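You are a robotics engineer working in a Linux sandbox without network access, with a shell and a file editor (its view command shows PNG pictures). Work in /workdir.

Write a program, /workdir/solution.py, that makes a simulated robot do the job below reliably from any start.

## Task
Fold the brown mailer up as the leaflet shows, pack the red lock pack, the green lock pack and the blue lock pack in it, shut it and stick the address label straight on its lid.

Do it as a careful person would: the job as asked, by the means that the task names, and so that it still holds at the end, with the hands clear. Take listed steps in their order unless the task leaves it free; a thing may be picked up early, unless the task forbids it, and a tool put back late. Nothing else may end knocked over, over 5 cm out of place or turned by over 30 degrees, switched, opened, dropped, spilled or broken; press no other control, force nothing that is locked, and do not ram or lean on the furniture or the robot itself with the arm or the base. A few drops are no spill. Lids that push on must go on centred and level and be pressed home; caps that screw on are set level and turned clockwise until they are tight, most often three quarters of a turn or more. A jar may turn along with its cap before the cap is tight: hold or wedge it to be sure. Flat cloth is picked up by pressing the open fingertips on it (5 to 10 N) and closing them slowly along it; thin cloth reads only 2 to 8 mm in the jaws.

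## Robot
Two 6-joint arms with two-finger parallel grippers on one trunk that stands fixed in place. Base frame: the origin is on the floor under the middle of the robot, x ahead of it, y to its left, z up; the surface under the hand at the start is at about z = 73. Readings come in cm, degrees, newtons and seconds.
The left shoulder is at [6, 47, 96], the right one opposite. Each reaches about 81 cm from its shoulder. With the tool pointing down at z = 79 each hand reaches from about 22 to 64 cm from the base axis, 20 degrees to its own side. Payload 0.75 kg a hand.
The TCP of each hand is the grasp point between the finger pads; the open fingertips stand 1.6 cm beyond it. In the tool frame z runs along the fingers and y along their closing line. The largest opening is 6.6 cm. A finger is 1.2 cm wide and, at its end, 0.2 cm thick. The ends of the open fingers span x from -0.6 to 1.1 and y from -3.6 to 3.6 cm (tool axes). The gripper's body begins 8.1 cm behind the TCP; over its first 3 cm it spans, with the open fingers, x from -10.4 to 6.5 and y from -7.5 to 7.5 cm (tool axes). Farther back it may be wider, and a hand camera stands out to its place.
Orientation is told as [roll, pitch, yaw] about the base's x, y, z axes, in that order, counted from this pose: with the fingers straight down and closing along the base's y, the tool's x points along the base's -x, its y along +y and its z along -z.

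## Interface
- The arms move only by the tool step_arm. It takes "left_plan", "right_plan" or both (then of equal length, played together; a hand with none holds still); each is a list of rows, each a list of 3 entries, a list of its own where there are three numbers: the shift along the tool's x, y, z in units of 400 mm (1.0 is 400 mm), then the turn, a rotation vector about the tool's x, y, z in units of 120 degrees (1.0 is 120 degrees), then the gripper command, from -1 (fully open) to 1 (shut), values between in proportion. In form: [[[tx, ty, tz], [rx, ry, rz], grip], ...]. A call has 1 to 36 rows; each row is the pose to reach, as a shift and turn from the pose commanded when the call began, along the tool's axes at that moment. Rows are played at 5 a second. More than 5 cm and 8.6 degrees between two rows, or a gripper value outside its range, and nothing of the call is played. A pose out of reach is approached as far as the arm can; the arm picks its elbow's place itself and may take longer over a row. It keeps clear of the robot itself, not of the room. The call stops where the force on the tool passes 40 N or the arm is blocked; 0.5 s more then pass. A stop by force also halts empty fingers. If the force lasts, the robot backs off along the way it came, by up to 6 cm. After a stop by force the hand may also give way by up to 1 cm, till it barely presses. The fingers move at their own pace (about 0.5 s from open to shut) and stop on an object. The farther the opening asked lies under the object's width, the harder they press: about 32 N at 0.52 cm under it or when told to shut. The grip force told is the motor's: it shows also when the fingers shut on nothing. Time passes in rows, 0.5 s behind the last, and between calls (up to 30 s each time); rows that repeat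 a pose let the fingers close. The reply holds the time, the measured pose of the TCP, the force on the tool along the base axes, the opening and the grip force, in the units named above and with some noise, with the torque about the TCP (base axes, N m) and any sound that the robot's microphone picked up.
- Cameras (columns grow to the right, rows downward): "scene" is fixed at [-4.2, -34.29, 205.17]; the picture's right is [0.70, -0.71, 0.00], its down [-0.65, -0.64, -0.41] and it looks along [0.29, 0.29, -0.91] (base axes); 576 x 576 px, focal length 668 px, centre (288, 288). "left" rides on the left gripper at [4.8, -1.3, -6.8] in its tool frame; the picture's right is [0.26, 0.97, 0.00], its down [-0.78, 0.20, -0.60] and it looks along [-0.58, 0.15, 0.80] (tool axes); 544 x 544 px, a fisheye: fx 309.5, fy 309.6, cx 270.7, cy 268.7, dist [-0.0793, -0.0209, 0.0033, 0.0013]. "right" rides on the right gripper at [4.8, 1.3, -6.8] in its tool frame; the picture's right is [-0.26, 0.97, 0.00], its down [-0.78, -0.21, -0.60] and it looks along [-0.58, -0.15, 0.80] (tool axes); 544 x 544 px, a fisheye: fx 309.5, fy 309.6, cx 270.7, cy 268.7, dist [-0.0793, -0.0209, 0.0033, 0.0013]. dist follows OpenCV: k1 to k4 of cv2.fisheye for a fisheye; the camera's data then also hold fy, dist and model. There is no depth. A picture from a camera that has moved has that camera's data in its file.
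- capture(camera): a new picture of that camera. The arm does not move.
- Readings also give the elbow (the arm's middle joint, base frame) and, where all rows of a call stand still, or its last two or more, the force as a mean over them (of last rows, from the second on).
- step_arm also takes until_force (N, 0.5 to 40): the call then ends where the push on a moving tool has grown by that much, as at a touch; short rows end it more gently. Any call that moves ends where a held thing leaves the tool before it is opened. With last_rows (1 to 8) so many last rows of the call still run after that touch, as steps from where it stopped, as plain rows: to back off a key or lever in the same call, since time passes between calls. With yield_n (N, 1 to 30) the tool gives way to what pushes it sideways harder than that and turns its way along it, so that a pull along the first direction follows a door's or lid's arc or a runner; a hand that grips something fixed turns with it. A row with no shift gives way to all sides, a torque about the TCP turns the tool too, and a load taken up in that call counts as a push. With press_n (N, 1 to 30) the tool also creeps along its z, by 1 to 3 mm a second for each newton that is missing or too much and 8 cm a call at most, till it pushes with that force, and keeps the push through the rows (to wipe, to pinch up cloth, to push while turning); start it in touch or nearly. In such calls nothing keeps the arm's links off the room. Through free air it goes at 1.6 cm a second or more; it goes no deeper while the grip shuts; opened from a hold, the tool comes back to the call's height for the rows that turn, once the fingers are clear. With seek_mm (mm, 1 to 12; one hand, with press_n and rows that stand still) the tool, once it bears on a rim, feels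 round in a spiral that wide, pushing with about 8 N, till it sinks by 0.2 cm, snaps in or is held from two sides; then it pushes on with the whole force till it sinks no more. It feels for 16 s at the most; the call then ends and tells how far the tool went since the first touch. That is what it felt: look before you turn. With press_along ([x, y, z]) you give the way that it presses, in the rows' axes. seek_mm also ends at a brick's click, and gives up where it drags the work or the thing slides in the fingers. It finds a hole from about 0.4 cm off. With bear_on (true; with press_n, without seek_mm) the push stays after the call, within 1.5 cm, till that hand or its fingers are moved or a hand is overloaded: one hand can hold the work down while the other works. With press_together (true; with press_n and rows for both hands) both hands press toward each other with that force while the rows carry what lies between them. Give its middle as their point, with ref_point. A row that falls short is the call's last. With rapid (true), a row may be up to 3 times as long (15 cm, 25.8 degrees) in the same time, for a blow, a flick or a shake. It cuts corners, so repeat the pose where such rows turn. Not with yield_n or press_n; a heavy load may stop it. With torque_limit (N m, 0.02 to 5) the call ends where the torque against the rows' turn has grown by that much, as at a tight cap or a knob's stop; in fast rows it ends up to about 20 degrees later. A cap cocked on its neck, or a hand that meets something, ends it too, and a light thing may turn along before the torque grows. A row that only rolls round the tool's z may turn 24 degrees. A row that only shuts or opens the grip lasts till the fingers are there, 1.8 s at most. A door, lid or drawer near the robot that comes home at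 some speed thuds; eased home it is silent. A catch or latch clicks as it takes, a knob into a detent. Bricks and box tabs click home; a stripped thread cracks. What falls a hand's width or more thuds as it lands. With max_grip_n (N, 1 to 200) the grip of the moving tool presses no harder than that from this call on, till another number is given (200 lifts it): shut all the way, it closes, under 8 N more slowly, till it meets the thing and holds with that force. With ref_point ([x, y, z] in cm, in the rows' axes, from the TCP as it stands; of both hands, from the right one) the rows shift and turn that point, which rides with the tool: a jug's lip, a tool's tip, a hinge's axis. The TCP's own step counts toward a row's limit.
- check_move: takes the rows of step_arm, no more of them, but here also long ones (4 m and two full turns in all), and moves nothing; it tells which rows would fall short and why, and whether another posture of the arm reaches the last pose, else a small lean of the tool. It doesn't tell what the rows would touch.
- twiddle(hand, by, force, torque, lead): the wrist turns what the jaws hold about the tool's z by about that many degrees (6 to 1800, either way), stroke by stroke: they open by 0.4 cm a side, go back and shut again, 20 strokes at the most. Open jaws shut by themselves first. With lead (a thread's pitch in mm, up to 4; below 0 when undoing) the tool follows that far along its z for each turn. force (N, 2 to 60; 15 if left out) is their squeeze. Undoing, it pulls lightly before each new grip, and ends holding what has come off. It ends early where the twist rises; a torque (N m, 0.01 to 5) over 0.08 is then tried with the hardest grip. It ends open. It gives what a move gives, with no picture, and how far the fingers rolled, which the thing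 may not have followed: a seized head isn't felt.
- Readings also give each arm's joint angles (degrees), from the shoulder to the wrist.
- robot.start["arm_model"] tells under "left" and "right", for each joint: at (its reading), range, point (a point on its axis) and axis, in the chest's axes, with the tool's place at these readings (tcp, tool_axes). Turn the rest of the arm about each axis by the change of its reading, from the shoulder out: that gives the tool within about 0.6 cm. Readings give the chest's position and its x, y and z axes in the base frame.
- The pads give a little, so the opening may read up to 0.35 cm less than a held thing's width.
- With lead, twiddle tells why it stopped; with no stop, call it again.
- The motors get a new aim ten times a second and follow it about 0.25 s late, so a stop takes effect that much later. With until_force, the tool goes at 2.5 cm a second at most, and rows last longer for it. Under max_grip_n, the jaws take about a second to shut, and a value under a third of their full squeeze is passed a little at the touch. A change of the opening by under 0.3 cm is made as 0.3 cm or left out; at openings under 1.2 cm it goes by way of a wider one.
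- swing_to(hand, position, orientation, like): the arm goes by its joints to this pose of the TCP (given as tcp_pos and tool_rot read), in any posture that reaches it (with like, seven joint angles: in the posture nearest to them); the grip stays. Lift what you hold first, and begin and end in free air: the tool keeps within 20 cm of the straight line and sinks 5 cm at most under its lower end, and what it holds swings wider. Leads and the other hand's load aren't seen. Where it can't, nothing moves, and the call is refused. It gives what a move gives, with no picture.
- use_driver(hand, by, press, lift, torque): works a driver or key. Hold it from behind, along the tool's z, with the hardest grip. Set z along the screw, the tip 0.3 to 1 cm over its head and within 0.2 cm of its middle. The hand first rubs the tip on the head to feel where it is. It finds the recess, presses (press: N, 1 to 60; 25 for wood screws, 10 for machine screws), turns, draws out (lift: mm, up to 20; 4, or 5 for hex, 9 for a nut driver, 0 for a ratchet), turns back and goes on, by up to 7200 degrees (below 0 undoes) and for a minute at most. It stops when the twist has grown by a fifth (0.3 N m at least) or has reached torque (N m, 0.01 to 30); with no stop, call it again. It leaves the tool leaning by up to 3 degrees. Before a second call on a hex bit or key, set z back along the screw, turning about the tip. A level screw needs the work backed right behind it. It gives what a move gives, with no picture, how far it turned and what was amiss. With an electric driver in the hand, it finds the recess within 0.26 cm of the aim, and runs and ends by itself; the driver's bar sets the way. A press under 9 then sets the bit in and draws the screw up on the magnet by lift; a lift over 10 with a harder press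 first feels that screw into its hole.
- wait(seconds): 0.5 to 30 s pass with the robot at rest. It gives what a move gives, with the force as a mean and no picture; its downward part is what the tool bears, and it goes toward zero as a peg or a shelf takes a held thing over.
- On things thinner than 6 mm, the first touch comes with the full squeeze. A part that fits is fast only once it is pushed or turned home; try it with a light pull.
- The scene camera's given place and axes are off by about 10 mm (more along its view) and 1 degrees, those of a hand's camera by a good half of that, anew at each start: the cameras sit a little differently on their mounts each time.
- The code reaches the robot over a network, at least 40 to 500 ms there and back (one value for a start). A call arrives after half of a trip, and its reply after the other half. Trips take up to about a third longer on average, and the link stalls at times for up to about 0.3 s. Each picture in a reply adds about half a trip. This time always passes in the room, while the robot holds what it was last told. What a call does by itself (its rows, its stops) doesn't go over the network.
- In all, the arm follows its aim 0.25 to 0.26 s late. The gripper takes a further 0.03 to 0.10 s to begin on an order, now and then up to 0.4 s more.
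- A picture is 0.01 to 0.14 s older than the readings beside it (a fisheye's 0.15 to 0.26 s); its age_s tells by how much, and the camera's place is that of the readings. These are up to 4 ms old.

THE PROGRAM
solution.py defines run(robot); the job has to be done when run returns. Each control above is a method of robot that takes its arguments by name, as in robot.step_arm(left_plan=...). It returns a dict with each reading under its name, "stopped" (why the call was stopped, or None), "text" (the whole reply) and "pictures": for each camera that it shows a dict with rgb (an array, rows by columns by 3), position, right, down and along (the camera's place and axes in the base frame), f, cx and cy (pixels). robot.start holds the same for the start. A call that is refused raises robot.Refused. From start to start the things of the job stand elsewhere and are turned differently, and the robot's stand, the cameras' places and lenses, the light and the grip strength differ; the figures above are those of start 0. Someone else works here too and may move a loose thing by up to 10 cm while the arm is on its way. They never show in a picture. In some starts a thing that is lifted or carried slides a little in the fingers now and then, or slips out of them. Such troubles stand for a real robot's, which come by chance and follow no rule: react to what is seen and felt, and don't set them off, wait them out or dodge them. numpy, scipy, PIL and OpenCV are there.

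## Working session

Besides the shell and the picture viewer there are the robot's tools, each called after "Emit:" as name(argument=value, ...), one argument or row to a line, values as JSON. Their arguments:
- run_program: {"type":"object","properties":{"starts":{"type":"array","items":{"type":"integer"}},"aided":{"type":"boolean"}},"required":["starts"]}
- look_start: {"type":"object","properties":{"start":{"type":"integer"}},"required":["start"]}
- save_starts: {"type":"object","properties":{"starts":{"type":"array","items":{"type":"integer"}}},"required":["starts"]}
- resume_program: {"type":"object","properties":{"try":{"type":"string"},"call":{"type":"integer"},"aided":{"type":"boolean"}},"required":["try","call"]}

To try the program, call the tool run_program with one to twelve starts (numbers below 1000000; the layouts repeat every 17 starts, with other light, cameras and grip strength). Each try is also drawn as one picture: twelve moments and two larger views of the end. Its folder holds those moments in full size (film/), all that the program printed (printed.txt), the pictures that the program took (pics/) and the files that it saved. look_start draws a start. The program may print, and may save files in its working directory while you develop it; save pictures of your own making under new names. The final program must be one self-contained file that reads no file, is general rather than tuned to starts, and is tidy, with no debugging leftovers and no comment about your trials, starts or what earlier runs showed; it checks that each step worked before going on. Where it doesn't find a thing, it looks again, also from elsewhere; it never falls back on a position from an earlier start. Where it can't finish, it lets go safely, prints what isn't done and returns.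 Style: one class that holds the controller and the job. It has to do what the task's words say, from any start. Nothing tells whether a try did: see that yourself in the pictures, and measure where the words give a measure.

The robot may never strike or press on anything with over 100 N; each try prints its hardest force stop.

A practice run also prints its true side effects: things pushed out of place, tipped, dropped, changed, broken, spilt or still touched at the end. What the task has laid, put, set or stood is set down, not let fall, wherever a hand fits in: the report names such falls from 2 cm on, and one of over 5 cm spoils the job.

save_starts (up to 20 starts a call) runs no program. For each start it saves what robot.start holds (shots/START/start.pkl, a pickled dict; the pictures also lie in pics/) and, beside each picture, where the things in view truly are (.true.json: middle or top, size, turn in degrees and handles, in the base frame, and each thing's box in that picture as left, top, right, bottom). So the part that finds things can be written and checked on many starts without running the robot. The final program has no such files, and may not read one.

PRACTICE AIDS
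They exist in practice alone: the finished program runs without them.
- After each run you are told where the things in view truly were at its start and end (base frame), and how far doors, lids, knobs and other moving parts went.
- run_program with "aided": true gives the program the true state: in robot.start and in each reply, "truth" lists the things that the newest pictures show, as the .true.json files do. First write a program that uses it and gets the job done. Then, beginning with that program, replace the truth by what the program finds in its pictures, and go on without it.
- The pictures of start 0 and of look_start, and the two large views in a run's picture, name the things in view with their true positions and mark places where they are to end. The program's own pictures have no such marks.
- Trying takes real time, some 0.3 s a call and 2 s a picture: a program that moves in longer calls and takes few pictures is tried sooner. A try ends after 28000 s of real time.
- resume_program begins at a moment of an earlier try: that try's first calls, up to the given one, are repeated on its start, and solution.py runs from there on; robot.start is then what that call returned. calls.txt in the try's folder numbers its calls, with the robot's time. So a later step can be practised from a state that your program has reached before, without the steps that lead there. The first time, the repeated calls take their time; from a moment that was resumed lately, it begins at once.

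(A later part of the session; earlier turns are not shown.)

```bash
cd /workdir; cat src/20_vision.py
```

```text
    # ------------------------------------------------------------------ pictures

    @staticmethod
    def camera_pose(shot):
        axes = np.stack([shot['right'], shot['down'], shot['along']], 1)
        return frame(Rotation.from_matrix(axes).as_matrix(), shot['position'])

    def picture(self, hand):
        return self.develop(hand, self.robot.capture(camera=hand)['pictures'][hand])

    def develop(self, hand, shot):
        """A view: the picture, its camera's true pose, its colours and what the hands may hide."""
        joints = self.joints(hand, self.camera_pose(shot) @ inverse(self.mount[hand]))
        view = dict(hand=hand, joints=joints, lens=np.array(shot['dist']), rgb=shot['rgb'],
                    focus=np.array([shot['f'], shot['fy']]), centre=np.array([shot['cx'], shot['cy']]))
        self.place_camera(view)
        smooth = np.log(gaussian_filter(shot['rgb'].astype(np.float32), (0.8, 0.8, 0)) + 4)
        view['light'] = smooth.mean(-1)
        view['hidden'] = self.hidden_by_hands(view)
        tint = np.stack([smooth[..., 0] - smooth[..., 2], smooth[..., 0] - smooth[..., 1]], -1)
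        if hand not in self.grey:
            self.grey[hand] = self.table_tint(view, tint)
        warm, red = np.moveaxis(tint - self.grey[hand], -1, 0)
        view['warm'], view['red'] = warm, red
        view['card'] = (np.clip((warm - 0.08) / 0.24, 0, 1) * np.clip((0.62 * warm + 0.14 - red) / 0.08, 0, 1)
                        * np.clip((view['light'] - 2.9) / 0.3, 0, 1))
        return view

    def place_camera(self, view):
        hand = view['hand']
        view['pose'] = self.forward(hand, view['joints'] + self.offset[hand]) @ self.mount[hand] @ self.mount_error[hand]

    def table_tint(self, view, tint):
        """The colour cast of this camera, from the greyer part of what lies on the table."""
        spots = np.array([[x, y, TABLE] for x in range(20, 60) for y in range(-30, 30)])
        pixels = self.project(view, spots)
        clear = (self.sample(view['hidden'], pixels, 1) < 0.5) & (self.sample(view['light'], pixels) > 4.2)
        tints = np.stack([self.sample(tint[..., k], pixels[clear]) for k in range(2)], 1)
        return np.median(tints[tints[:, 0] < np.percentile(tints[:, 0], 10) + 0.15], axis=0)

    @staticmethod
    def project(view, points, pose=None):
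        seen = carry(inverse(view['pose'] if pose is None else pose), points)
        radius = np.hypot(seen[..., 0], seen[..., 1]) + 1e-9
        angle = np.arctan2(radius, seen[..., 2])
        near = np.minimum(angle, 1.3)
        bent = near * np.polyval(np.r_[view['lens'][::-1], 1], near * near) + angle - near
        return view['centre'] + view['focus'] * seen[..., :2] * (bent / radius)[..., None]

    @staticmethod
    def rays(view, pixels):
        """Directions in the base frame along which these pixels look."""
        flat = (np.asarray(pixels, float) - view['centre']) / view['focus']
        bent = np.linalg.norm(flat, axis=-1, keepdims=True) + 1e-9
        angles = np.linspace(0, 1.3, 200)
        angle = np.interp(bent, angles * np.polyval(np.r_[view['lens'][::-1], 1], angles ** 2), angles)
        return np.concatenate([flat / bent * np.sin(angle), np.cos(angle)], -1) @ view['pose'][:3, :3].T

    @staticmethod
    def sample(image, pixels, beyond=0.0):
        return map_coordinates(image, [pixels[..., 1], pixels[..., 0]], order=1, cval=beyond)

    @staticmethod
    def hand_blocks(width, body=True):
        """The corners of the convex blocks that make up a hand, in its tool frame."""
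        def block(*levels):
            return np.array([[x, y, z] for xs, ys, z in levels for x in xs for y in ys])

        blocks = []
        for s in (1, -1):
            tip = ((-0.3, 0.8), s * (width / 2 + np.array([0, 0.2])), 1.6)
            root = ((-2.7, 2.7), s * (width / 2 + np.array([0.4, 2.8])), -5.3)
            slide = ((-2.7, 2.7), s * (width / 2 + np.array([-1.0, 3.6])), -7.8)
            blocks += [block(tip, root), block(root, slide)]
        if body:
            blocks += [block(((-2.5, 2), (-7.6, 7.6), -7.8), ((-2.5, 2), (-7.6, 7.6), -10.6)),
                       block(((2, 6.6), (-3, 3), -6.8), ((2, 6.6), (-3, 3), -10.5)),
                       block(((-11.8, -2), (-2.4, 2.4), -9.2), ((-11.8, -2), (-2.4, 2.4), -14.3)),
                       block(((-3.5, 3.5), (-3.5, 3.5), -10.6), ((-3.5, 3.5), (-3.5, 3.5), -24))]
        return blocks

    def hidden_by_hands(self, view):
        """A mask of what the hands or the robot's platform may cover, and of the picture's dark rim."""
        hand, mask = view['hand'], np.zeros(view['rgb'].shape[:2], np.uint8)
        own = view['pose'] @ inverse(self.mount[hand] @ self.mount_error[hand])
        blocks = [carry(own, block) for block in self.hand_blocks(self.now[hand + '_width'], body=False)]
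        blocks += [carry(self.tool(OTHER[hand]), block) for block in self.hand_blocks(self.now[OTHER[hand] + '_width'])]
        blocks += [np.array([[x, y + dy, z] for x in (8, 18) for dy in (0, 10) for z in (77.5, 83.7)])
                   for y in range(-50, 50, 10)]
        shares = np.linspace(0, 1, 7)[:, None, None, None]
        for block in blocks:
            points = (block[:, None] * shares + block[None] * (1 - shares)).reshape(-1, 3)
            ahead = unit(carry(inverse(view['pose']), points))[:, 2] > 0.25
            if ahead.sum() > 2:
                cv2.fillConvexPoly(mask, cv2.convexHull(self.project(view, points[ahead]).astype(np.int32)), 1)
        rows, columns = np.indices(mask.shape)
        mask[np.hypot(columns - view['centre'][0], rows - view['centre'][1]) > 292] = 1
        return cv2.dilate(mask, np.ones((13, 13), np.uint8)).astype(np.float32)

    # ------------------------------------------------------------------ the mailer in pictures

    def prepare_blank(self):
        """A map of which panel lies where on the flat blank, and sample points along all outlines."""
        self.panel_map = np.full((1280, 1280), -1, np.int16)
        rim = []
        for index, (_, _, _, outline) in enumerate(PANELS.values()):
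            outline = np.array(outline, float)
            cv2.fillPoly(self.panel_map, [np.round((outline[:, ::-1] + 32) * 20).astype(np.int32)], index)
            for a, b in zip(outline, np.roll(outline, -1, 0)):
                length = np.linalg.norm(b - a)
                if length > 1.2:
                    rim += [[index, *(a + (b - a) * share / length), CARD / 2, *(b - a) / length, 0]
                            for share in np.linspace(0.4, length - 0.4, int(length / 0.55))]
        rim = np.array(rim)
        self.rings = [np.array([[*np.add(a, np.subtract(b, a) * share), CARD / 2] for a, b in zip(outline, outline[1:] + outline[:1])
                                for share in (0, 0.25, 0.5, 0.75)]) for *_, outline in PANELS.values()]
        self.rim_panel, self.rim_point, self.rim_along = rim[:, 0].astype(int), rim[:, 1:4], rim[:, 4:]

    @staticmethod
    def panel_poses(box, fold):
        """For each panel, the pose that takes the flat blank's coordinates to where it is."""
        poses = {'base': box}
        for name, (parent, crease, (x, y), _) in list(PANELS.items())[1:]:
            pivot, cross = np.array([x * crease, y * crease, CARD / 2]), np.array([[0, 0, -x], [0, 0, -y], [x, y, 0]])
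            rotation = np.eye(3) + sin(fold[name]) * cross + (1 - cos(fold[name])) * cross @ cross
            poses[name] = poses[parent] @ frame(rotation, pivot - rotation @ pivot)
        return np.array(list(poses.values()))

    def first_hit(self, poses, eye, directions):
        """For each ray, the index of the nearest panel that it meets (-1 for none) and how far off that is."""
        hit, depth = np.full(len(directions), -1), np.full(len(directions), np.inf)
        for index, pose in enumerate(poses):
            start, along = (eye - pose[:3, 3]) @ pose[:3, :3], directions @ pose[:3, :3]
            reach = (CARD / 2 - start[2]) / (along[:, 2] + 1e-9)
            cells = np.clip((start[:2] + reach[:, None] * along[:, :2] + 32) * 20 + 0.5, 0, 1279).astype(int)
            met = (self.panel_map[cells[:, 0], cells[:, 1]] == index) & (reach > 0) & (reach < depth)
            hit[met], depth[met] = index, reach[met]
        return hit, depth

    @staticmethod
    def placed(poses, panels, points):
        return np.einsum('nij,nj->ni', poses[panels, :3, :3], points) + poses[panels, :3, 3]

    def contour(self, view, poses):
        """The card's visible edges: panel, point on the blank, pixel, outward normal, and whether free of card behind."""
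        eye, panels = view['pose'][:3, 3], self.rim_panel
        points = self.placed(poses, panels, self.rim_point)
        along = np.einsum('nij,nj->ni', poses[panels, :3, :3], self.rim_along)
        sight = unit(points - eye)
        across = unit(np.cross(along, sight))
        (one, near), (two, far) = (self.first_hit(poses, eye, unit(sight + s * 0.013 * across)) for s in (1, -1))
        flip = one == panels
        across[flip] *= -1
        beyond, gap = np.where(flip, two, one), np.where(flip, far, near) - np.linalg.norm(points - eye, axis=1)
        normals = poses[:, :3, 2]
        flush = (beyond >= 0) & (np.abs((normals[panels] * normals[beyond]).sum(1)) > 0.93) & (np.abs(gap) < 1.0)
        keep = ((one == panels) != (two == panels)) & ~flush & (gap > -0.8)
        flat = self.rim_point + np.sign((normals[panels] * across).sum(1))[:, None] * [0, 0, CARD / 2]
        points = self.placed(poses, panels, flat)
        pixels = self.project(view, points)
        tangent = unit(self.project(view, points + 0.05 * along) - pixels)
        normal = tangent[:, ::-1] * [1, -1]
        normal *= np.sign(((self.project(view, points + 0.05 * across) - pixels) * normal).sum(1))[:, None]
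        keep &= self.sample(view['hidden'], pixels, 1) < 0.5
        return panels[keep], flat[keep], pixels[keep], normal[keep], beyond[keep] < 0

    def match_edges(self, view, poses, reach):
        """Where the picture shows each predicted edge, searched along its normal."""
        panels, flat, pixels, normal, free = self.contour(view, poses)
        steps = np.arange(-reach - 4, reach + 4.1, 0.5)
        line = pixels[:, None] + steps[:, None] * normal[:, None]
        card, light = self.sample(view['card'], line), self.sample(view['light'], line)
        covered = self.sample(view['hidden'], line, 1) > 0.5
        outline = 0.5 * (card[:, :-16] - card[:, 16:]) * 0.5 + 0.4 * (card[:, 4:-12] - card[:, 12:-4])
        outline += 0.35 * (card[:, 6:-10] - card[:, 10:-6])
        inner = np.minimum(np.abs(light[:, 6:-10] - light[:, 10:-6]) * 4, 1) * np.minimum(card[:, 2:-14], card[:, 14:-2])
        score = np.where(free[:, None], outline, inner) * ~covered[:, 8:-8]
        best = (score * (1 - 0.4 * (steps[8:-8] / reach) ** 2)).argmax(1)
        found = score[np.arange(len(best)), best] > np.where(free, 0.4, 0.25)
        return dict(panels=panels, flat=flat, normal=normal, free=free, found=found,
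                    pixels=pixels + steps[8:-8][best][:, None] * normal)

    def track(self, views, box, fold, loose=None, box_spread=3.0, camera_spread=(0.3, 0.08), reaches=(16, 10, 6, 4, 3)):
        """Fit the box's place, the loose creases (name: spread) and a small error of each camera to the edges.

        Gives the box, the creases, the cameras' poses and the last matches, with how far off each is.
        """
        loose = loose or {}
        spread = np.r_[box_spread * np.array([1, 1, 4]), list(loose.values()),
                       np.tile(np.repeat(camera_spread, 3), len(views))]

        def unpack(x):
            x = x * spread
            angles = {**fold, **{name: fold[name] + change for name, change in zip(loose, x[3:])}}
            errors = x[3 + len(loose):].reshape(-1, 6)
            cameras = [view['pose'] @ frame(turn(e[:3]), e[3:]) for view, e in zip(views, errors)]
            return box @ frame(turn([0, 0, x[2]]), [x[0], x[1], 0]), angles, cameras

        def misses(x):
            place, angles, cameras = unpack(x)
            poses = self.panel_poses(place, angles)
            return np.concatenate([((self.project(view, self.placed(poses, m['panels'], m['flat']), camera)
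                                     - m['pixels']) * m['normal']).sum(1)
                                   for view, camera, m in zip(views, cameras, matches)])

        x = np.zeros(len(spread))
        for reach in reaches:
            place, angles, cameras = unpack(x)
            poses = self.panel_poses(place, angles)
            matches = [self.match_edges({**view, 'pose': camera}, poses, reach) for view, camera in zip(views, cameras)]
            edges = {key: np.concatenate([m[key] for m in matches]) for key in ('panels', 'free', 'found')}
            miss = misses(x)
            slope = np.stack([(misses(x + 1e-3 * step) - miss) * 1e3 for step in np.eye(len(x))], 1)
            scale, step = max(1.0, reach / 4), np.zeros(len(x))
            for _ in range(8):
                weight = edges['found'] * np.where(edges['free'], 1, 0.4) / (1 + ((miss + slope @ step) / scale) ** 2)
                weighted = slope.T * weight / (3 * scale) ** 2
                step = -np.linalg.solve(weighted @ slope + np.eye(len(x)), weighted @ miss + x)
            x = x + step
        edges['miss'] = np.abs(misses(x))
        edges['good'] = edges['found'] & (edges['miss'] < 2)
        return (*unpack(x), edges)

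    def search(self, views, fold, around, span, turns, grain):
        """The place of the box, within a span of a guess, that best covers the brown in the views."""
        poses, probes = self.panel_poses(around, fold), []
        for view in views:
            panels, flat, pixels, normal, free = self.contour({**view, 'hidden': 0 * view['hidden']}, poses)
            take = np.flatnonzero(free)[::max(1, free.sum() // 70)]
            points = self.placed(poses, panels[take], flat[take])
            depth = np.linalg.norm(points - view['pose'][:3, 3], axis=1, keepdims=True)
            outward = unit(self.rays(view, pixels[take] + 2 * normal[take]) - self.rays(view, pixels[take]))
            inside, outside = (carry(inverse(around), points + s * outward * (0.6 * grain + 0.01 * depth)) for s in (-1, 1))
            evidence = np.where(view['hidden'] > 0.5, 0, 2 * view['card'] - 1)
            probes.append((view, gaussian_filter(evidence, 2), inside, outside))
        steps = np.arange(-span, span + 0.01, grain)
        shifts = np.array([[x, y, 0] for x in steps for y in steps])
        best, most = around, -np.inf
        for yaw in turns:
            turned, score = around @ frame(turn([0, 0, yaw])), 0
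            for view, evidence, inside, outside in probes:
                card, clear = (self.sample(evidence, self.project(view, carry(turned, points) + shifts[:, None]))
                               for points in (inside, outside))
                score = score + (card + np.minimum(card, -clear)).sum(1)
            if score.max() > most:
                best, most = frame(None, shifts[score.argmax()]) @ turned, score.max()
        return best

    def cover(self, views, box, fold):
        """How many more brown pixels than others the mailer would cover in these views."""
        points = [carry(pose, ring) for pose, ring in zip(self.panel_poses(box, fold), self.rings)]
        ends, total = np.cumsum([len(ring) for ring in self.rings])[:-1], 0.0
        for view in views:
            mask = np.zeros(view['card'].shape, np.uint8)
            for ring in np.split(np.round(self.project(view, np.concatenate(points)) * 4).astype(np.int32), ends):
                cv2.fillPoly(mask, [ring], 1, shift=2)
            total += ((2 * view['card'] - 1) * (1 - view['hidden']))[mask > 0].sum()
        return total

    def scan(self, views, box, fold, name):
        """The angle of a crease that suits the views best; in doubt, the nearest to the expected one."""
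        moving = [NAMES.index(name)]
        for index, (parent, *_) in enumerate(PANELS.values()):
            moving += [index] * (parent in [NAMES[other] for other in moving])

        def score(angle):
            angles = {**fold, name: angle}
            matches = [self.match_edges(view, self.panel_poses(box, angles), 3) for view in views]
            edges = sum((m['found'][np.isin(m['panels'], moving)] - 0.45).sum() for m in matches)
            return self.cover(views, box, angles) + 60 * edges - 4 * abs(angle - fold[name])

        return max(np.r_[fold[name], np.arange(-50, 126, 5.0)], key=score)

    # ------------------------------------------------------------------ calibration

    def calibrate(self):
        """Find the flat blank, and from views of it the joints' offsets and the cameras' seats."""
        stations = (([33, 17, 92], [0, 10, 0]), ([31, 14, 85], [0, 0, -45]), ([32, 13, 85], [32, 0, 0]),
                    ([33, 17, 85], [25, 0, 90]), ([31, 18, 85], [0, 0, 75]))
        views = []
        for point, angles in stations:
            self.move(**{hand: self.tip(hand, np.subtract(point, TABLE * UP), angles, OPEN, place=FLOOR)
                         for hand in SIDE}, pace=4.0, rest=2)
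            views += [self.picture(hand) for hand in SIDE]
        if not self.adjust(views):
            raise Failed('the flat mailer was not found')
        return views

    def adjust(self, views):
        self.box = self.search(views[:2], self.fold, on_table(28, 0, 5), 18, range(-48, 49, 6), 2.0)
        sightings = []
        for view in views:
            start = self.search([view], self.fold, self.box, 3, range(-9, 10, 3), 0.75)
            _, _, (camera,), edges = self.track([view], start, self.fold, box_spread=1e-3, camera_spread=(3, 1),
                                                reaches=(24, 20, 14, 9, 6, 4, 3))
            if edges['good'].sum() > max(40, 0.4 * len(edges['good'])):
                sightings.append((view, inverse(start) @ camera))
        spread = np.tile([1, 1, 1, 2.5, 1.5, 1.5, 0.5, 0.5, 0.5, 0.35, 0.35, 0.35], 2)

        def misses(x):
            self.box, found = on_table(*x[:3]), []
            for hand, values in zip(SIDE, x[3:].reshape(2, 12)):
                self.offset[hand], self.mount_error[hand] = values[:6], frame(turn(values[6:9]), values[9:])
            for view, seen in sightings:
                self.place_camera(view)
                error = view['pose'] @ inverse(self.box @ seen)
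                below = np.r_[view['pose'][:2, 3] + 6 * view['pose'][:2, 2], TABLE]
                found += [*(carry(error, below) - below) / 0.1, *turn_of(error[:3, :3]) / 0.4]
            return np.r_[found, x[3:] / spread]

        fit = least_squares(misses, np.r_[self.box[:2, 3], heading(self.box), np.zeros(24)], loss='soft_l1')
        errors = np.linalg.norm(misses(fit.x)[:-24].reshape(-1, 6), axis=1)
        return all(sum(view['hand'] == hand and error < 5 for (view, _), error in zip(sightings, errors)) >= 4
                   for hand in SIDE)
```

```bash
cd /workdir; cat src/25_things.py src/30_hands.py src/40_packs.py
```

```text
    # ------------------------------------------------------------------ packs and label in pictures

    @staticmethod
    def paint(view, colour):
        """Where the picture shows a pack's colour."""
        warm, red = view['warm'], view['red']
        mask = {'red': (red > 0.7) & (warm > 0.7), 'green': (red < -0.4) & (warm - red > 0.1),
                'blue': (warm < -0.55) & (warm - red < -0.25)}[colour]
        mask = (mask & (view['hidden'] < 0.5) & (view['light'] > 2.6)).astype(np.uint8)
        return cv2.morphologyEx(mask, cv2.MORPH_OPEN, np.ones((2, 2), np.uint8), anchor=(0, 0)) & mask

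    def on_level(self, view, pixels, height):
        """The points that these pixels show, if they lie this high over the table."""
        eye, rays = view['pose'][:3, 3], self.rays(view, pixels)
        return eye + rays * ((TABLE + height - eye[2]) / np.minimum(rays[..., 2:], -1e-3))

    def see_pack(self, view, colour, level=0.0):
        """A pack's pose from its outline and how well that is seen, or None."""
        pixels = np.argwhere(self.paint(view, colour))[:, ::-1]
        spots = self.on_level(view, pixels, level + 1.5)
        near = (spots[:, 0] > 14) & (spots[:, 0] < 72) & (spots[:, 1] > -28) & (spots[:, 1] < 44)
        pixels, spots, found = pixels[near], spots[near], []
        while len(pixels) > 40 and len(found) < 3:
            part = np.linalg.norm(spots - np.median(spots[np.linalg.norm(spots - spots[0], axis=1) < 9], 0), axis=1) < 7
            part[0] = True
            if part.sum() > 40:
                found.append(self.fit_pack(view, pixels[part], spots[part].mean(0), level))
            pixels, spots = pixels[~part], spots[~part]
        return max((sight for sight in found if sight[1] > 0), key=lambda sight: sight[1], default=None)

    def fit_pack(self, view, pixels, middle, level):
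        def filled(points):
            hull = cv2.convexHull(np.round(points * 8).astype(np.int32))
            return cv2.fillConvexPoly(np.zeros(view['hidden'].shape, np.uint8), hull, 1, shift=3)

        def pose(x):
            return frame(turn([0, 0, x[2]]), [x[0], x[1], TABLE + level])

        def outline(x):
            return self.project(view, carry(pose(x), corners(PACK)))

        seen, clear = filled(pixels), view['hidden'] < 0.5
        rim = np.argwhere(seen > cv2.erode(seen, np.ones((3, 3), np.uint8)))[::2, ::-1]
        free = self.sample(cv2.dilate(view['hidden'], np.ones((7, 7), np.uint8)), rim) < 0.5

        def misses(x):
            miss = outside(outline(x), rim)
            return np.r_[np.where(free, miss, np.maximum(miss, 0)), 0.3 * (x[:2] - middle[:2])]

        x = min((least_squares(misses, [*middle[:2], yaw], loss='soft_l1', x_scale=[1, 1, 15], max_nfev=20)
                 for yaw in (0, 60, 120)), key=lambda fit: fit.cost).x
        model = filled(outline(x))
        overlap = (seen & model)[clear].sum() / max(1, (seen | model)[clear].sum())
        shown = model[clear].sum() / max(1, model.sum())
        return pose(x), (overlap > 0.78 and shown > 0.5) * overlap * shown ** 3 * np.sqrt(model.sum())

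    def see_packs(self, views, colours=COLOURS):
        """Note the best sighting of each pack in these views; gives the colours that were seen."""
        seen = []
        for colour in colours:
            sights = [sight for sight in (self.see_pack(view, colour) for view in views) if sight]
            if sights:
                self.packs[colour] = max(sights, key=lambda sight: sight[1])[0]
                seen.append(colour)
        return seen

    def spot_label(self, view):
        """Roughly where a view shows the white label on the dark top of its feeder, or None."""
        xs, ys = np.arange(10, 70, 0.25), np.arange(-62, -12, 0.25)
        grid = np.stack(np.meshgrid(xs, ys, TABLE + FEEDER[2], indexing='ij'), -1)[:, :, 0]
        pixels = self.project(view, grid)
        light = np.where(self.sample(view['hidden'], pixels, 1) > 0.5, np.nan, self.sample(view['light'], pixels))
        light = light.astype(np.float32)
        sides = [[(x, s * 2.6, x, s * 4.2) for x in np.linspace(-1, 4, 6)] for s in (1, -1)]
        sides += [[(4.0, y, x, y) for y in (-2.2, 0, 2.2) for x in (5.5, 8)],
                  [(x, y, 5.5, y) for x in (-4.1, -1.5) for y in (-2.6, 0, 2.6)]]
        best, most = None, 0.45
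        for yaw in range(-75, 76, 5):
            def at(x, y):
                a, b = np.round(4 * turn([0, 0, yaw])[:2, :2] @ [x, y]).astype(int) + 40
                return light[a:a + len(xs) - 80, b:b + len(ys) - 80]

            score = np.min([np.mean([np.minimum(at(*p[:2]) - at(*p[2:]), 1.5) for p in side], 0) for side in sides], 0)
            score = gaussian_filter(np.nan_to_num(score), 1)
            if score.max() > most:
                a, b = np.unravel_index(score.argmax(), score.shape)
                best, most = frame(turn([0, 0, yaw]), grid[a + 40, b + 40]), score.max()
        return best

    def fit_label(self, view, pose, spread, reaches=(12, 8, 5, 3)):
        """Fit the label's pose to its edges (spread: how unsure its turn and shift are); None if they don't show."""
        ends = LABEL / 2 * [[1, 1, 0], [-1, 1, 0], [-1, -1, 0], [1, -1, 0], [1, 1, 0]]
        rim = np.concatenate([np.linspace(a, b, 17)[1:-1] for a, b in zip(ends, ends[1:])])
        outward = np.repeat([[0, 1, 0], [-1, 0, 0], [0, -1, 0], [1, 0, 0]], 15, 0)

        def moved(x):
            return pose @ frame(turn(x[:3] * spread[:3]), x[3:] * spread[3:])

        def misses(x):
            miss = ((self.project(view, carry(moved(x), rim)) - edge) * normal).sum(1)
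            return np.r_[miss * found / scale, x]

        x, spread = np.zeros(6), np.array(spread, float)
        for reach in reaches:
            pixels, ahead, beside = (self.project(view, carry(moved(x), rim + 0.1 * step))
                                     for step in (0, np.cross(UP, outward), outward))
            normal = unit(ahead - pixels)[:, ::-1] * [1, -1]
            normal *= np.sign(((beside - pixels) * normal).sum(1))[:, None]
            steps = np.arange(-reach - 3, reach + 3.1, 0.5)
            line = pixels[:, None] + steps[:, None] * normal[:, None]
            white = self.sample(view['light'], line) - 0.7 * self.sample(view['card'], line)
            drop = np.minimum(white[:, :-12] - white[:, 12:], white[:, 3:-9] - white[:, 9:-3])
            drop *= (white[:, :-12] > np.percentile(white[:, 0], 75) - 0.45) * (self.sample(view['hidden'], line, 1) < 0.5)[:, 6:-6]
            best = (drop * (1 - 0.4 * (steps[6:-6] / reach) ** 2)).argmax(1)
            edge, found = pixels + steps[6:-6][best][:, None] * normal, drop[np.arange(len(rim)), best] > 0.1
            scale = max(1.0, reach / 4)
            x = least_squares(misses, x, loss='cauchy').x
        good = (found & (np.abs(misses(x)[:-6]) < 1.5)).reshape(4, 15).sum(1)
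        return moved(x) if good.sum() >= 22 and min(good[0], good[2], max(good[1], good[3])) >= 4 else None

    # ------------------------------------------------------------------ common moves

    def home(self, hand):
        """Beside and above the mailer, with all of it in the hand camera's view."""
        return self.tip(hand, [2, 18, 20], [25, 0, 80], OPEN, place=on_table(max(31, self.box[0, 3]), self.line, 0))

    def park(self, *hands):
        self.move(**{hand: self.home(hand) for hand in hands or SIDE}, pace=4.0, rest=1)

    def rise(self, hand, height=4.0, width=None):
        self.move(**{hand: self.shifted(hand, height * UP, width)}, touching=True)

    def strain(self, hand, pose):
        """How far a pose lies out of the arm's easy reach or too near the platform, in cm."""
        joints = self.solve(hand, pose)
        distance, angle = apart(self.forward(hand, joints), pose)
        x, _, z = carry(pose, np.concatenate(self.hand_blocks(OPEN))).T
        cramped = np.maximum([22 - joints[2], 22 - joints[4], abs(joints[5]) - 160], 0).sum() / 10
        return distance + angle / 5 + cramped + max(0, np.minimum(20.3 - x, 86 - z).max())

    def feeder_gap(self, pose):
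        """How far an open hand at this pose keeps from the label's feeder."""
        shares = np.linspace(0, 1, 5)[:, None, None, None]
        points = np.concatenate([(block[:, None] * shares + block[None] * (1 - shares)).reshape(-1, 3)
                                 for block in self.hand_blocks(OPEN)])
        x, y, z = carry(inverse(self.label) @ pose, points).T
        return np.max([np.abs(x - 2.7) - 7.2, np.abs(y) - 6, z], 0).min()

    def look(self, hands=SIDE, loose=None, span=4, views=None):
        """Follow the box and its loose creases (name: how unsure) in new pictures; gives the matched edges."""
        loose = loose or {}
        for wide in (False, True, True):
            views, box, fold = views or [self.picture(hand) for hand in hands], self.box, dict(self.fold)
            for reach, grain in [(12, 2.0)] * wide + [(span, 1.0)] * (span > 0):
                box = self.search(views, fold, box, reach, np.arange(-2, 2.1, 0.5 / grain) * reach * grain, grain)
                for name in loose:
                    fold[name] = self.scan(views, box, fold, name) if loose[name] > 9 else fold[name]
            box, fold, _, edges = self.track(views, box, fold, loose)
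            if edges['good'][edges['free']].mean() > 0.55:
                self.box, self.fold = box, fold
                return edges
            say('   poor look',edges['good'][edges['free']].mean())
            if wide:
                self.park(*hands)
                views = None
        raise Failed('the mailer was lost from sight')

    def hold(self, hand, point, angles, press=16, above=5.0):
        """Press the card on the table with the shut fingertips."""
        self.move(**{hand: [self.tip(hand, [*point, z], angles) for z in (above, 1.2)]})
        self.move(**{hand: [self.tip(hand, [*point, CARD], angles, force=-force * UP) for force in (0, press)]},
                  pace=1.0, touching=True)

    def clamp(self, hand, point=(0.5, 20), width=OPEN, press=20):
        """Press this hand's side wall on the table with both open fingertips, so that the blank cannot turn."""
        def at(tilt, height, force=0):
            return self.tip(hand, [*point, height], [10, tilt, -90], width, force=-force * UP)

        self.move(**{hand: [at(4, 6), at(4, 1.5)]})
        heights = []
        for tilt in (4, -4):
            self.move(**{hand: [at(tilt, 0.55), at(tilt, 0.55, 10)]}, pace=1.0, touching=True)
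            heights.append(min(self.tip_at(hand, finger)[2] for finger in (-1, 1)))
        tilt = np.clip(np.degrees((heights[1] - heights[0]) / (width + 0.2)), -3, 3)
        self.move(**{hand: at(tilt, np.mean(heights), press)}, touching=True)
        say('   clamp',hand,np.round(heights,2),round(tilt,1),[round(self.tip_at(hand,f)[2],2) for f in (1,-1)],self.now[hand+'_contact_force'],self.now[hand+'_torque'])

    def unhold(self, hand, shift=(0, 0, 5)):
        self.move(**{hand: [self.shifted(hand, 0.3 * UP), self.shifted(hand, shift)]}, touching=True)

    def drag(self, goal, spot):
        """Slide the flat blank to a place under one fingertip of each hand."""
        start, ways = self.box, {}
        self.move(**{hand: [self.tip(hand, [*spot, z], [0, 0, 0]) for z in (6, 1.2)] for hand in SIDE})
        for hand in SIDE:
            poses = [self.tip(hand, [*spot, CARD], [0, 0, 0], place=between(start, goal, share))[0]
                     for share in (0, 0, 0, 0.33, 0.67, 1)]
            along = unit(poses[-1][:3, 3] - poses[0][:3, 3])
            ways[hand] = [(pose, 0.0, force) for pose, force in zip(poses, [0 * UP, -12 * UP] + [5 * along - 12 * UP] * 4)]
        self.move(**ways, pace=1.2, touching=True)
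        self.box = goal
        self.move(**{hand: [self.shifted(hand, z * UP) for z in (0.5, 6)] for hand in SIDE}, touching=True)

    def bring(self, x, spot, within=0.7):
        """Slide the mailer square in front of the robot, this far ahead."""
        goal = on_table(x, self.line, 0)
        for _ in range(5):
            if np.max(np.divide(apart(self.box, goal), [within, 3 * within])) < 1:
                return
            self.drag(goal, spot)
            self.park()
            self.look()
        raise Failed('the mailer could not be brought into place')

    # ------------------------------------------------------------------ handling the packs

    def pack_grasp(self, pack, yaw, pitch, height=0.0, width=OPEN):
        return self.tip('left', [0, 0, 0.7 + height], [0, pitch, yaw], width, place=pack)

    def choose_grasp(self, pack, goals):
        """The grasp (yaw, pitch) and the first of the goals that the left hand reaches with it."""
        def cost(place, yaw, pitch):
            pose = self.pack_grasp(place, yaw, pitch)[0]
            x, y, z = carry(pose, np.concatenate(self.hand_blocks(OPEN))).T
            leaflet = np.minimum(x - 60 - 0.3 * (z - TABLE), min(27, place[1, 3]) - y).max()
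            along, across, ahead = carry(inverse(lid), np.stack([x, y, z], 1)).T
            behind = np.min([along - 12, 30 - along, 14 - np.abs(across), 0.5 - ahead], 0).max()
            return self.strain('left', pose) + 0.3 * max(0, leaflet) + 0.3 * max(0, behind)

        lid = self.panel_poses(self.box, self.fold)[NAMES.index('lid')]
        grasps = [(yaw, pitch) for pitch in (0, 12, -12, 25, -25, 35, -35) for yaw in (0, 180)]
        costs = {grasp: cost(pack, *grasp) + abs(grasp[1]) / 200 for grasp in grasps}
        options = []
        for goal in goals:
            for grasp in sorted(grasps, key=costs.get)[:6]:
                options.append((costs[grasp] + cost(goal, *grasp), grasp, goal))
                if options[-1][0] < 0.3:
                    return options[-1][1:]
        return min(options, key=lambda option: option[0])[1:]

    def pick(self, colour, goals):
        """Take up a pack so that it can be set on one of the goals; gives the grasp and that goal."""
        for _ in range(3):
            grasp, goal = self.choose_grasp(self.packs[colour], goals)
            before = self.packs[colour]
            self.move(left=self.pack_grasp(before, *grasp, 8), pace=4.0, rest=2)
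            sight = self.see_pack(self.picture('left'), colour, before[2, 3] - TABLE)
            if sight is None:
                self.find_packs([colour])
                continue
            pack = sight[0] if sight[0][:3, 0] @ before[:3, 0] > 0 else sight[0] @ frame(turn([0, 0, 180]))
            self.packs[colour] = pack
            if np.max(np.divide(apart(pack, before), [2, 15])) > 1:
                continue
            self.go(left=self.pack_grasp(pack, *grasp, 2.2))
            self.move(left=self.pack_grasp(pack, *grasp), pace=1.5)
            self.grip('left', 3.5)
            held = abs(self.now['left_width'] - PACK[1]) < 0.6
            if held and self.move(left=self.pack_grasp(pack, *grasp, 3, 3.5), touching=True):
                return grasp, goal
            self.grip('left', OPEN)
            self.rise('left', 6)
        raise Failed(f'the {colour} pack could not be picked up')

    def set_down(self, colour, grasp, goal, width=OPEN):
        """Lower the held pack on its goal and let go."""
        done = (self.go(left=self.pack_grasp(goal, *grasp, 2.6, 3.5))
                and self.move(left=self.pack_grasp(goal, *grasp, -0.1, 3.5), pace=1.0, touching=True))
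        self.grip('left', width)
        self.packs[colour] = goal
        self.rise('left', 7)
        return done

    def find_packs(self, colours=COLOURS):
        """Look over the table with the left hand till these packs have been seen."""
        missing = list(colours)
        for point, angles in (([38, 20, 20], [0, 10, 0]), ([50, 18, 18], [0, 15, 0]), ([30, 24, 16], [0, 0, 0]),
                              ([44, 24, 20], [10, -3, 70]), ([36, 4, 24], [10, 10, 0])):
            self.move(left=self.tip('left', point, angles, OPEN, place=FLOOR), pace=4.0, rest=2)
            seen = self.see_packs([self.picture('left')], missing)
            missing = [colour for colour in missing if colour not in seen]
            if not missing:
                return
        raise Failed(f'the {missing[0]} pack was not found')

    def clearance(self, place, zones, colour):
        """The gap between a pack at this place and the zones, and that between its grasp and the other packs."""
        rim = carry(place, [[x, y, 0] for x in np.linspace(-3.6, 3.6, 5) for y in (-2.4, 0, 2.4)])
        wide = np.r_[rim, carry(place, [[x, y, 0] for x in (-1.2, 1.2) for y in (-4.0, 4.0)])]
        others = [carry(pack, corners(PACK + [0, 1.5, 0])) for name, pack in self.packs.items() if name != colour]
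        return (min(outside(zone, rim).min() for zone in zones),
                min(outside(other, wide).min() for other in others))

    def parking_spots(self, colour, zones):
        """Places for a pack outside the zones, the farthest into the table's far left corner first."""
        spots = []
        for yaw in (0, 90):
            depth = PACK[yaw // 90] / 2
            for x in np.arange(59.5 - depth, 24, -1.0):
                for y in np.arange(self.leftmost, -5, -1.0):
                    spot = on_table(x, y, yaw)
                    if min(self.clearance(spot, zones, colour)) > 0.2:
                        spots.append(spot)
        spots.sort(key=lambda spot: -spot[1, 3] - 0.5 * spot[0, 3])
        piles = [frame(None, PACK[2] * UP) @ pack for name, pack in self.packs.items()
                 if name != colour and self.clearance(pack, zones, name)[0] > -0.5 and not self.covered(name)]
        return [spot @ frame(turn([0, 0, yaw])) for spot in spots[:8] or piles for yaw in (0, 180)]

    def covered(self, colour):
        """Whether another pack lies on this one."""
        gaps = [pack[:3, 3] - self.packs[colour][:3, 3] for pack in self.packs.values()]
        return any(gap[2] > 1 and np.hypot(*gap[:2]) < 5 for gap in gaps)

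    def make_room(self, zones):
        """Carry the packs that lie in these zones to free places."""
        for _ in range(8):
            crowding = [colour for colour in COLOURS if self.clearance(self.packs[colour], zones, colour)[0] < -0.5]
            if not crowding:
                return
            colour = max(crowding, key=lambda name: self.packs[name][0, 3])
            spots = self.parking_spots(colour, zones)
            if not spots:
                raise Failed(f'there is no room to put the {colour} pack aside')
            if not self.set_down(colour, *self.pick(colour, spots)):
                self.find_packs([colour])
        raise Failed('the packs could not be put aside')

    def work_zones(self):
        """What the blank and the hands sweep while it is folded."""
        return [np.array([[x, y] for x in xs for y in (-40, self.line + reach)])
                for xs, reach in (((10, 51.5), 24.5), ((22, 50.5), 33), ((10, 58), 9))]

    def pack_in(self, colour, point):
        """Carry a pack round the open lid and set it on this point in the box."""
        def beside(x, height):
            return self.box @ frame(turn([-15, 0, 0]), [x, 20, height]) @ frame((inverse(self.box) @ goal)[:3, :3])

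        grasp, goal = self.pick(colour, [self.box @ frame(turn([0, 0, yaw]), point) for yaw in (0, 180)])
        way = [beside(max(0, (inverse(self.box) @ self.packs[colour])[0, 3] - 5), 5), beside(0, 5), beside(0, 8.5),
               frame(None, (8.5 - point[2]) * UP) @ goal]
        self.move(left=[self.pack_grasp(place, *grasp, 0, 3.5) for place in way])
        self.where('left')
        self.set_down(colour, grasp, goal, 5.6)
        self.where('left')
        sight = self.see_pack(self.picture('left'), colour, point[2])
        say('  in', None if sight is None else ((inverse(self.box) @ sight[0])[:3, 3], heading(inverse(self.box) @ sight[0])), self.truth[colour + ' lock pack']['centre'])
        self.move(left=[self.pack_grasp(place, *grasp, 1) for place in way[:1:-1]], pace=4.0)
```

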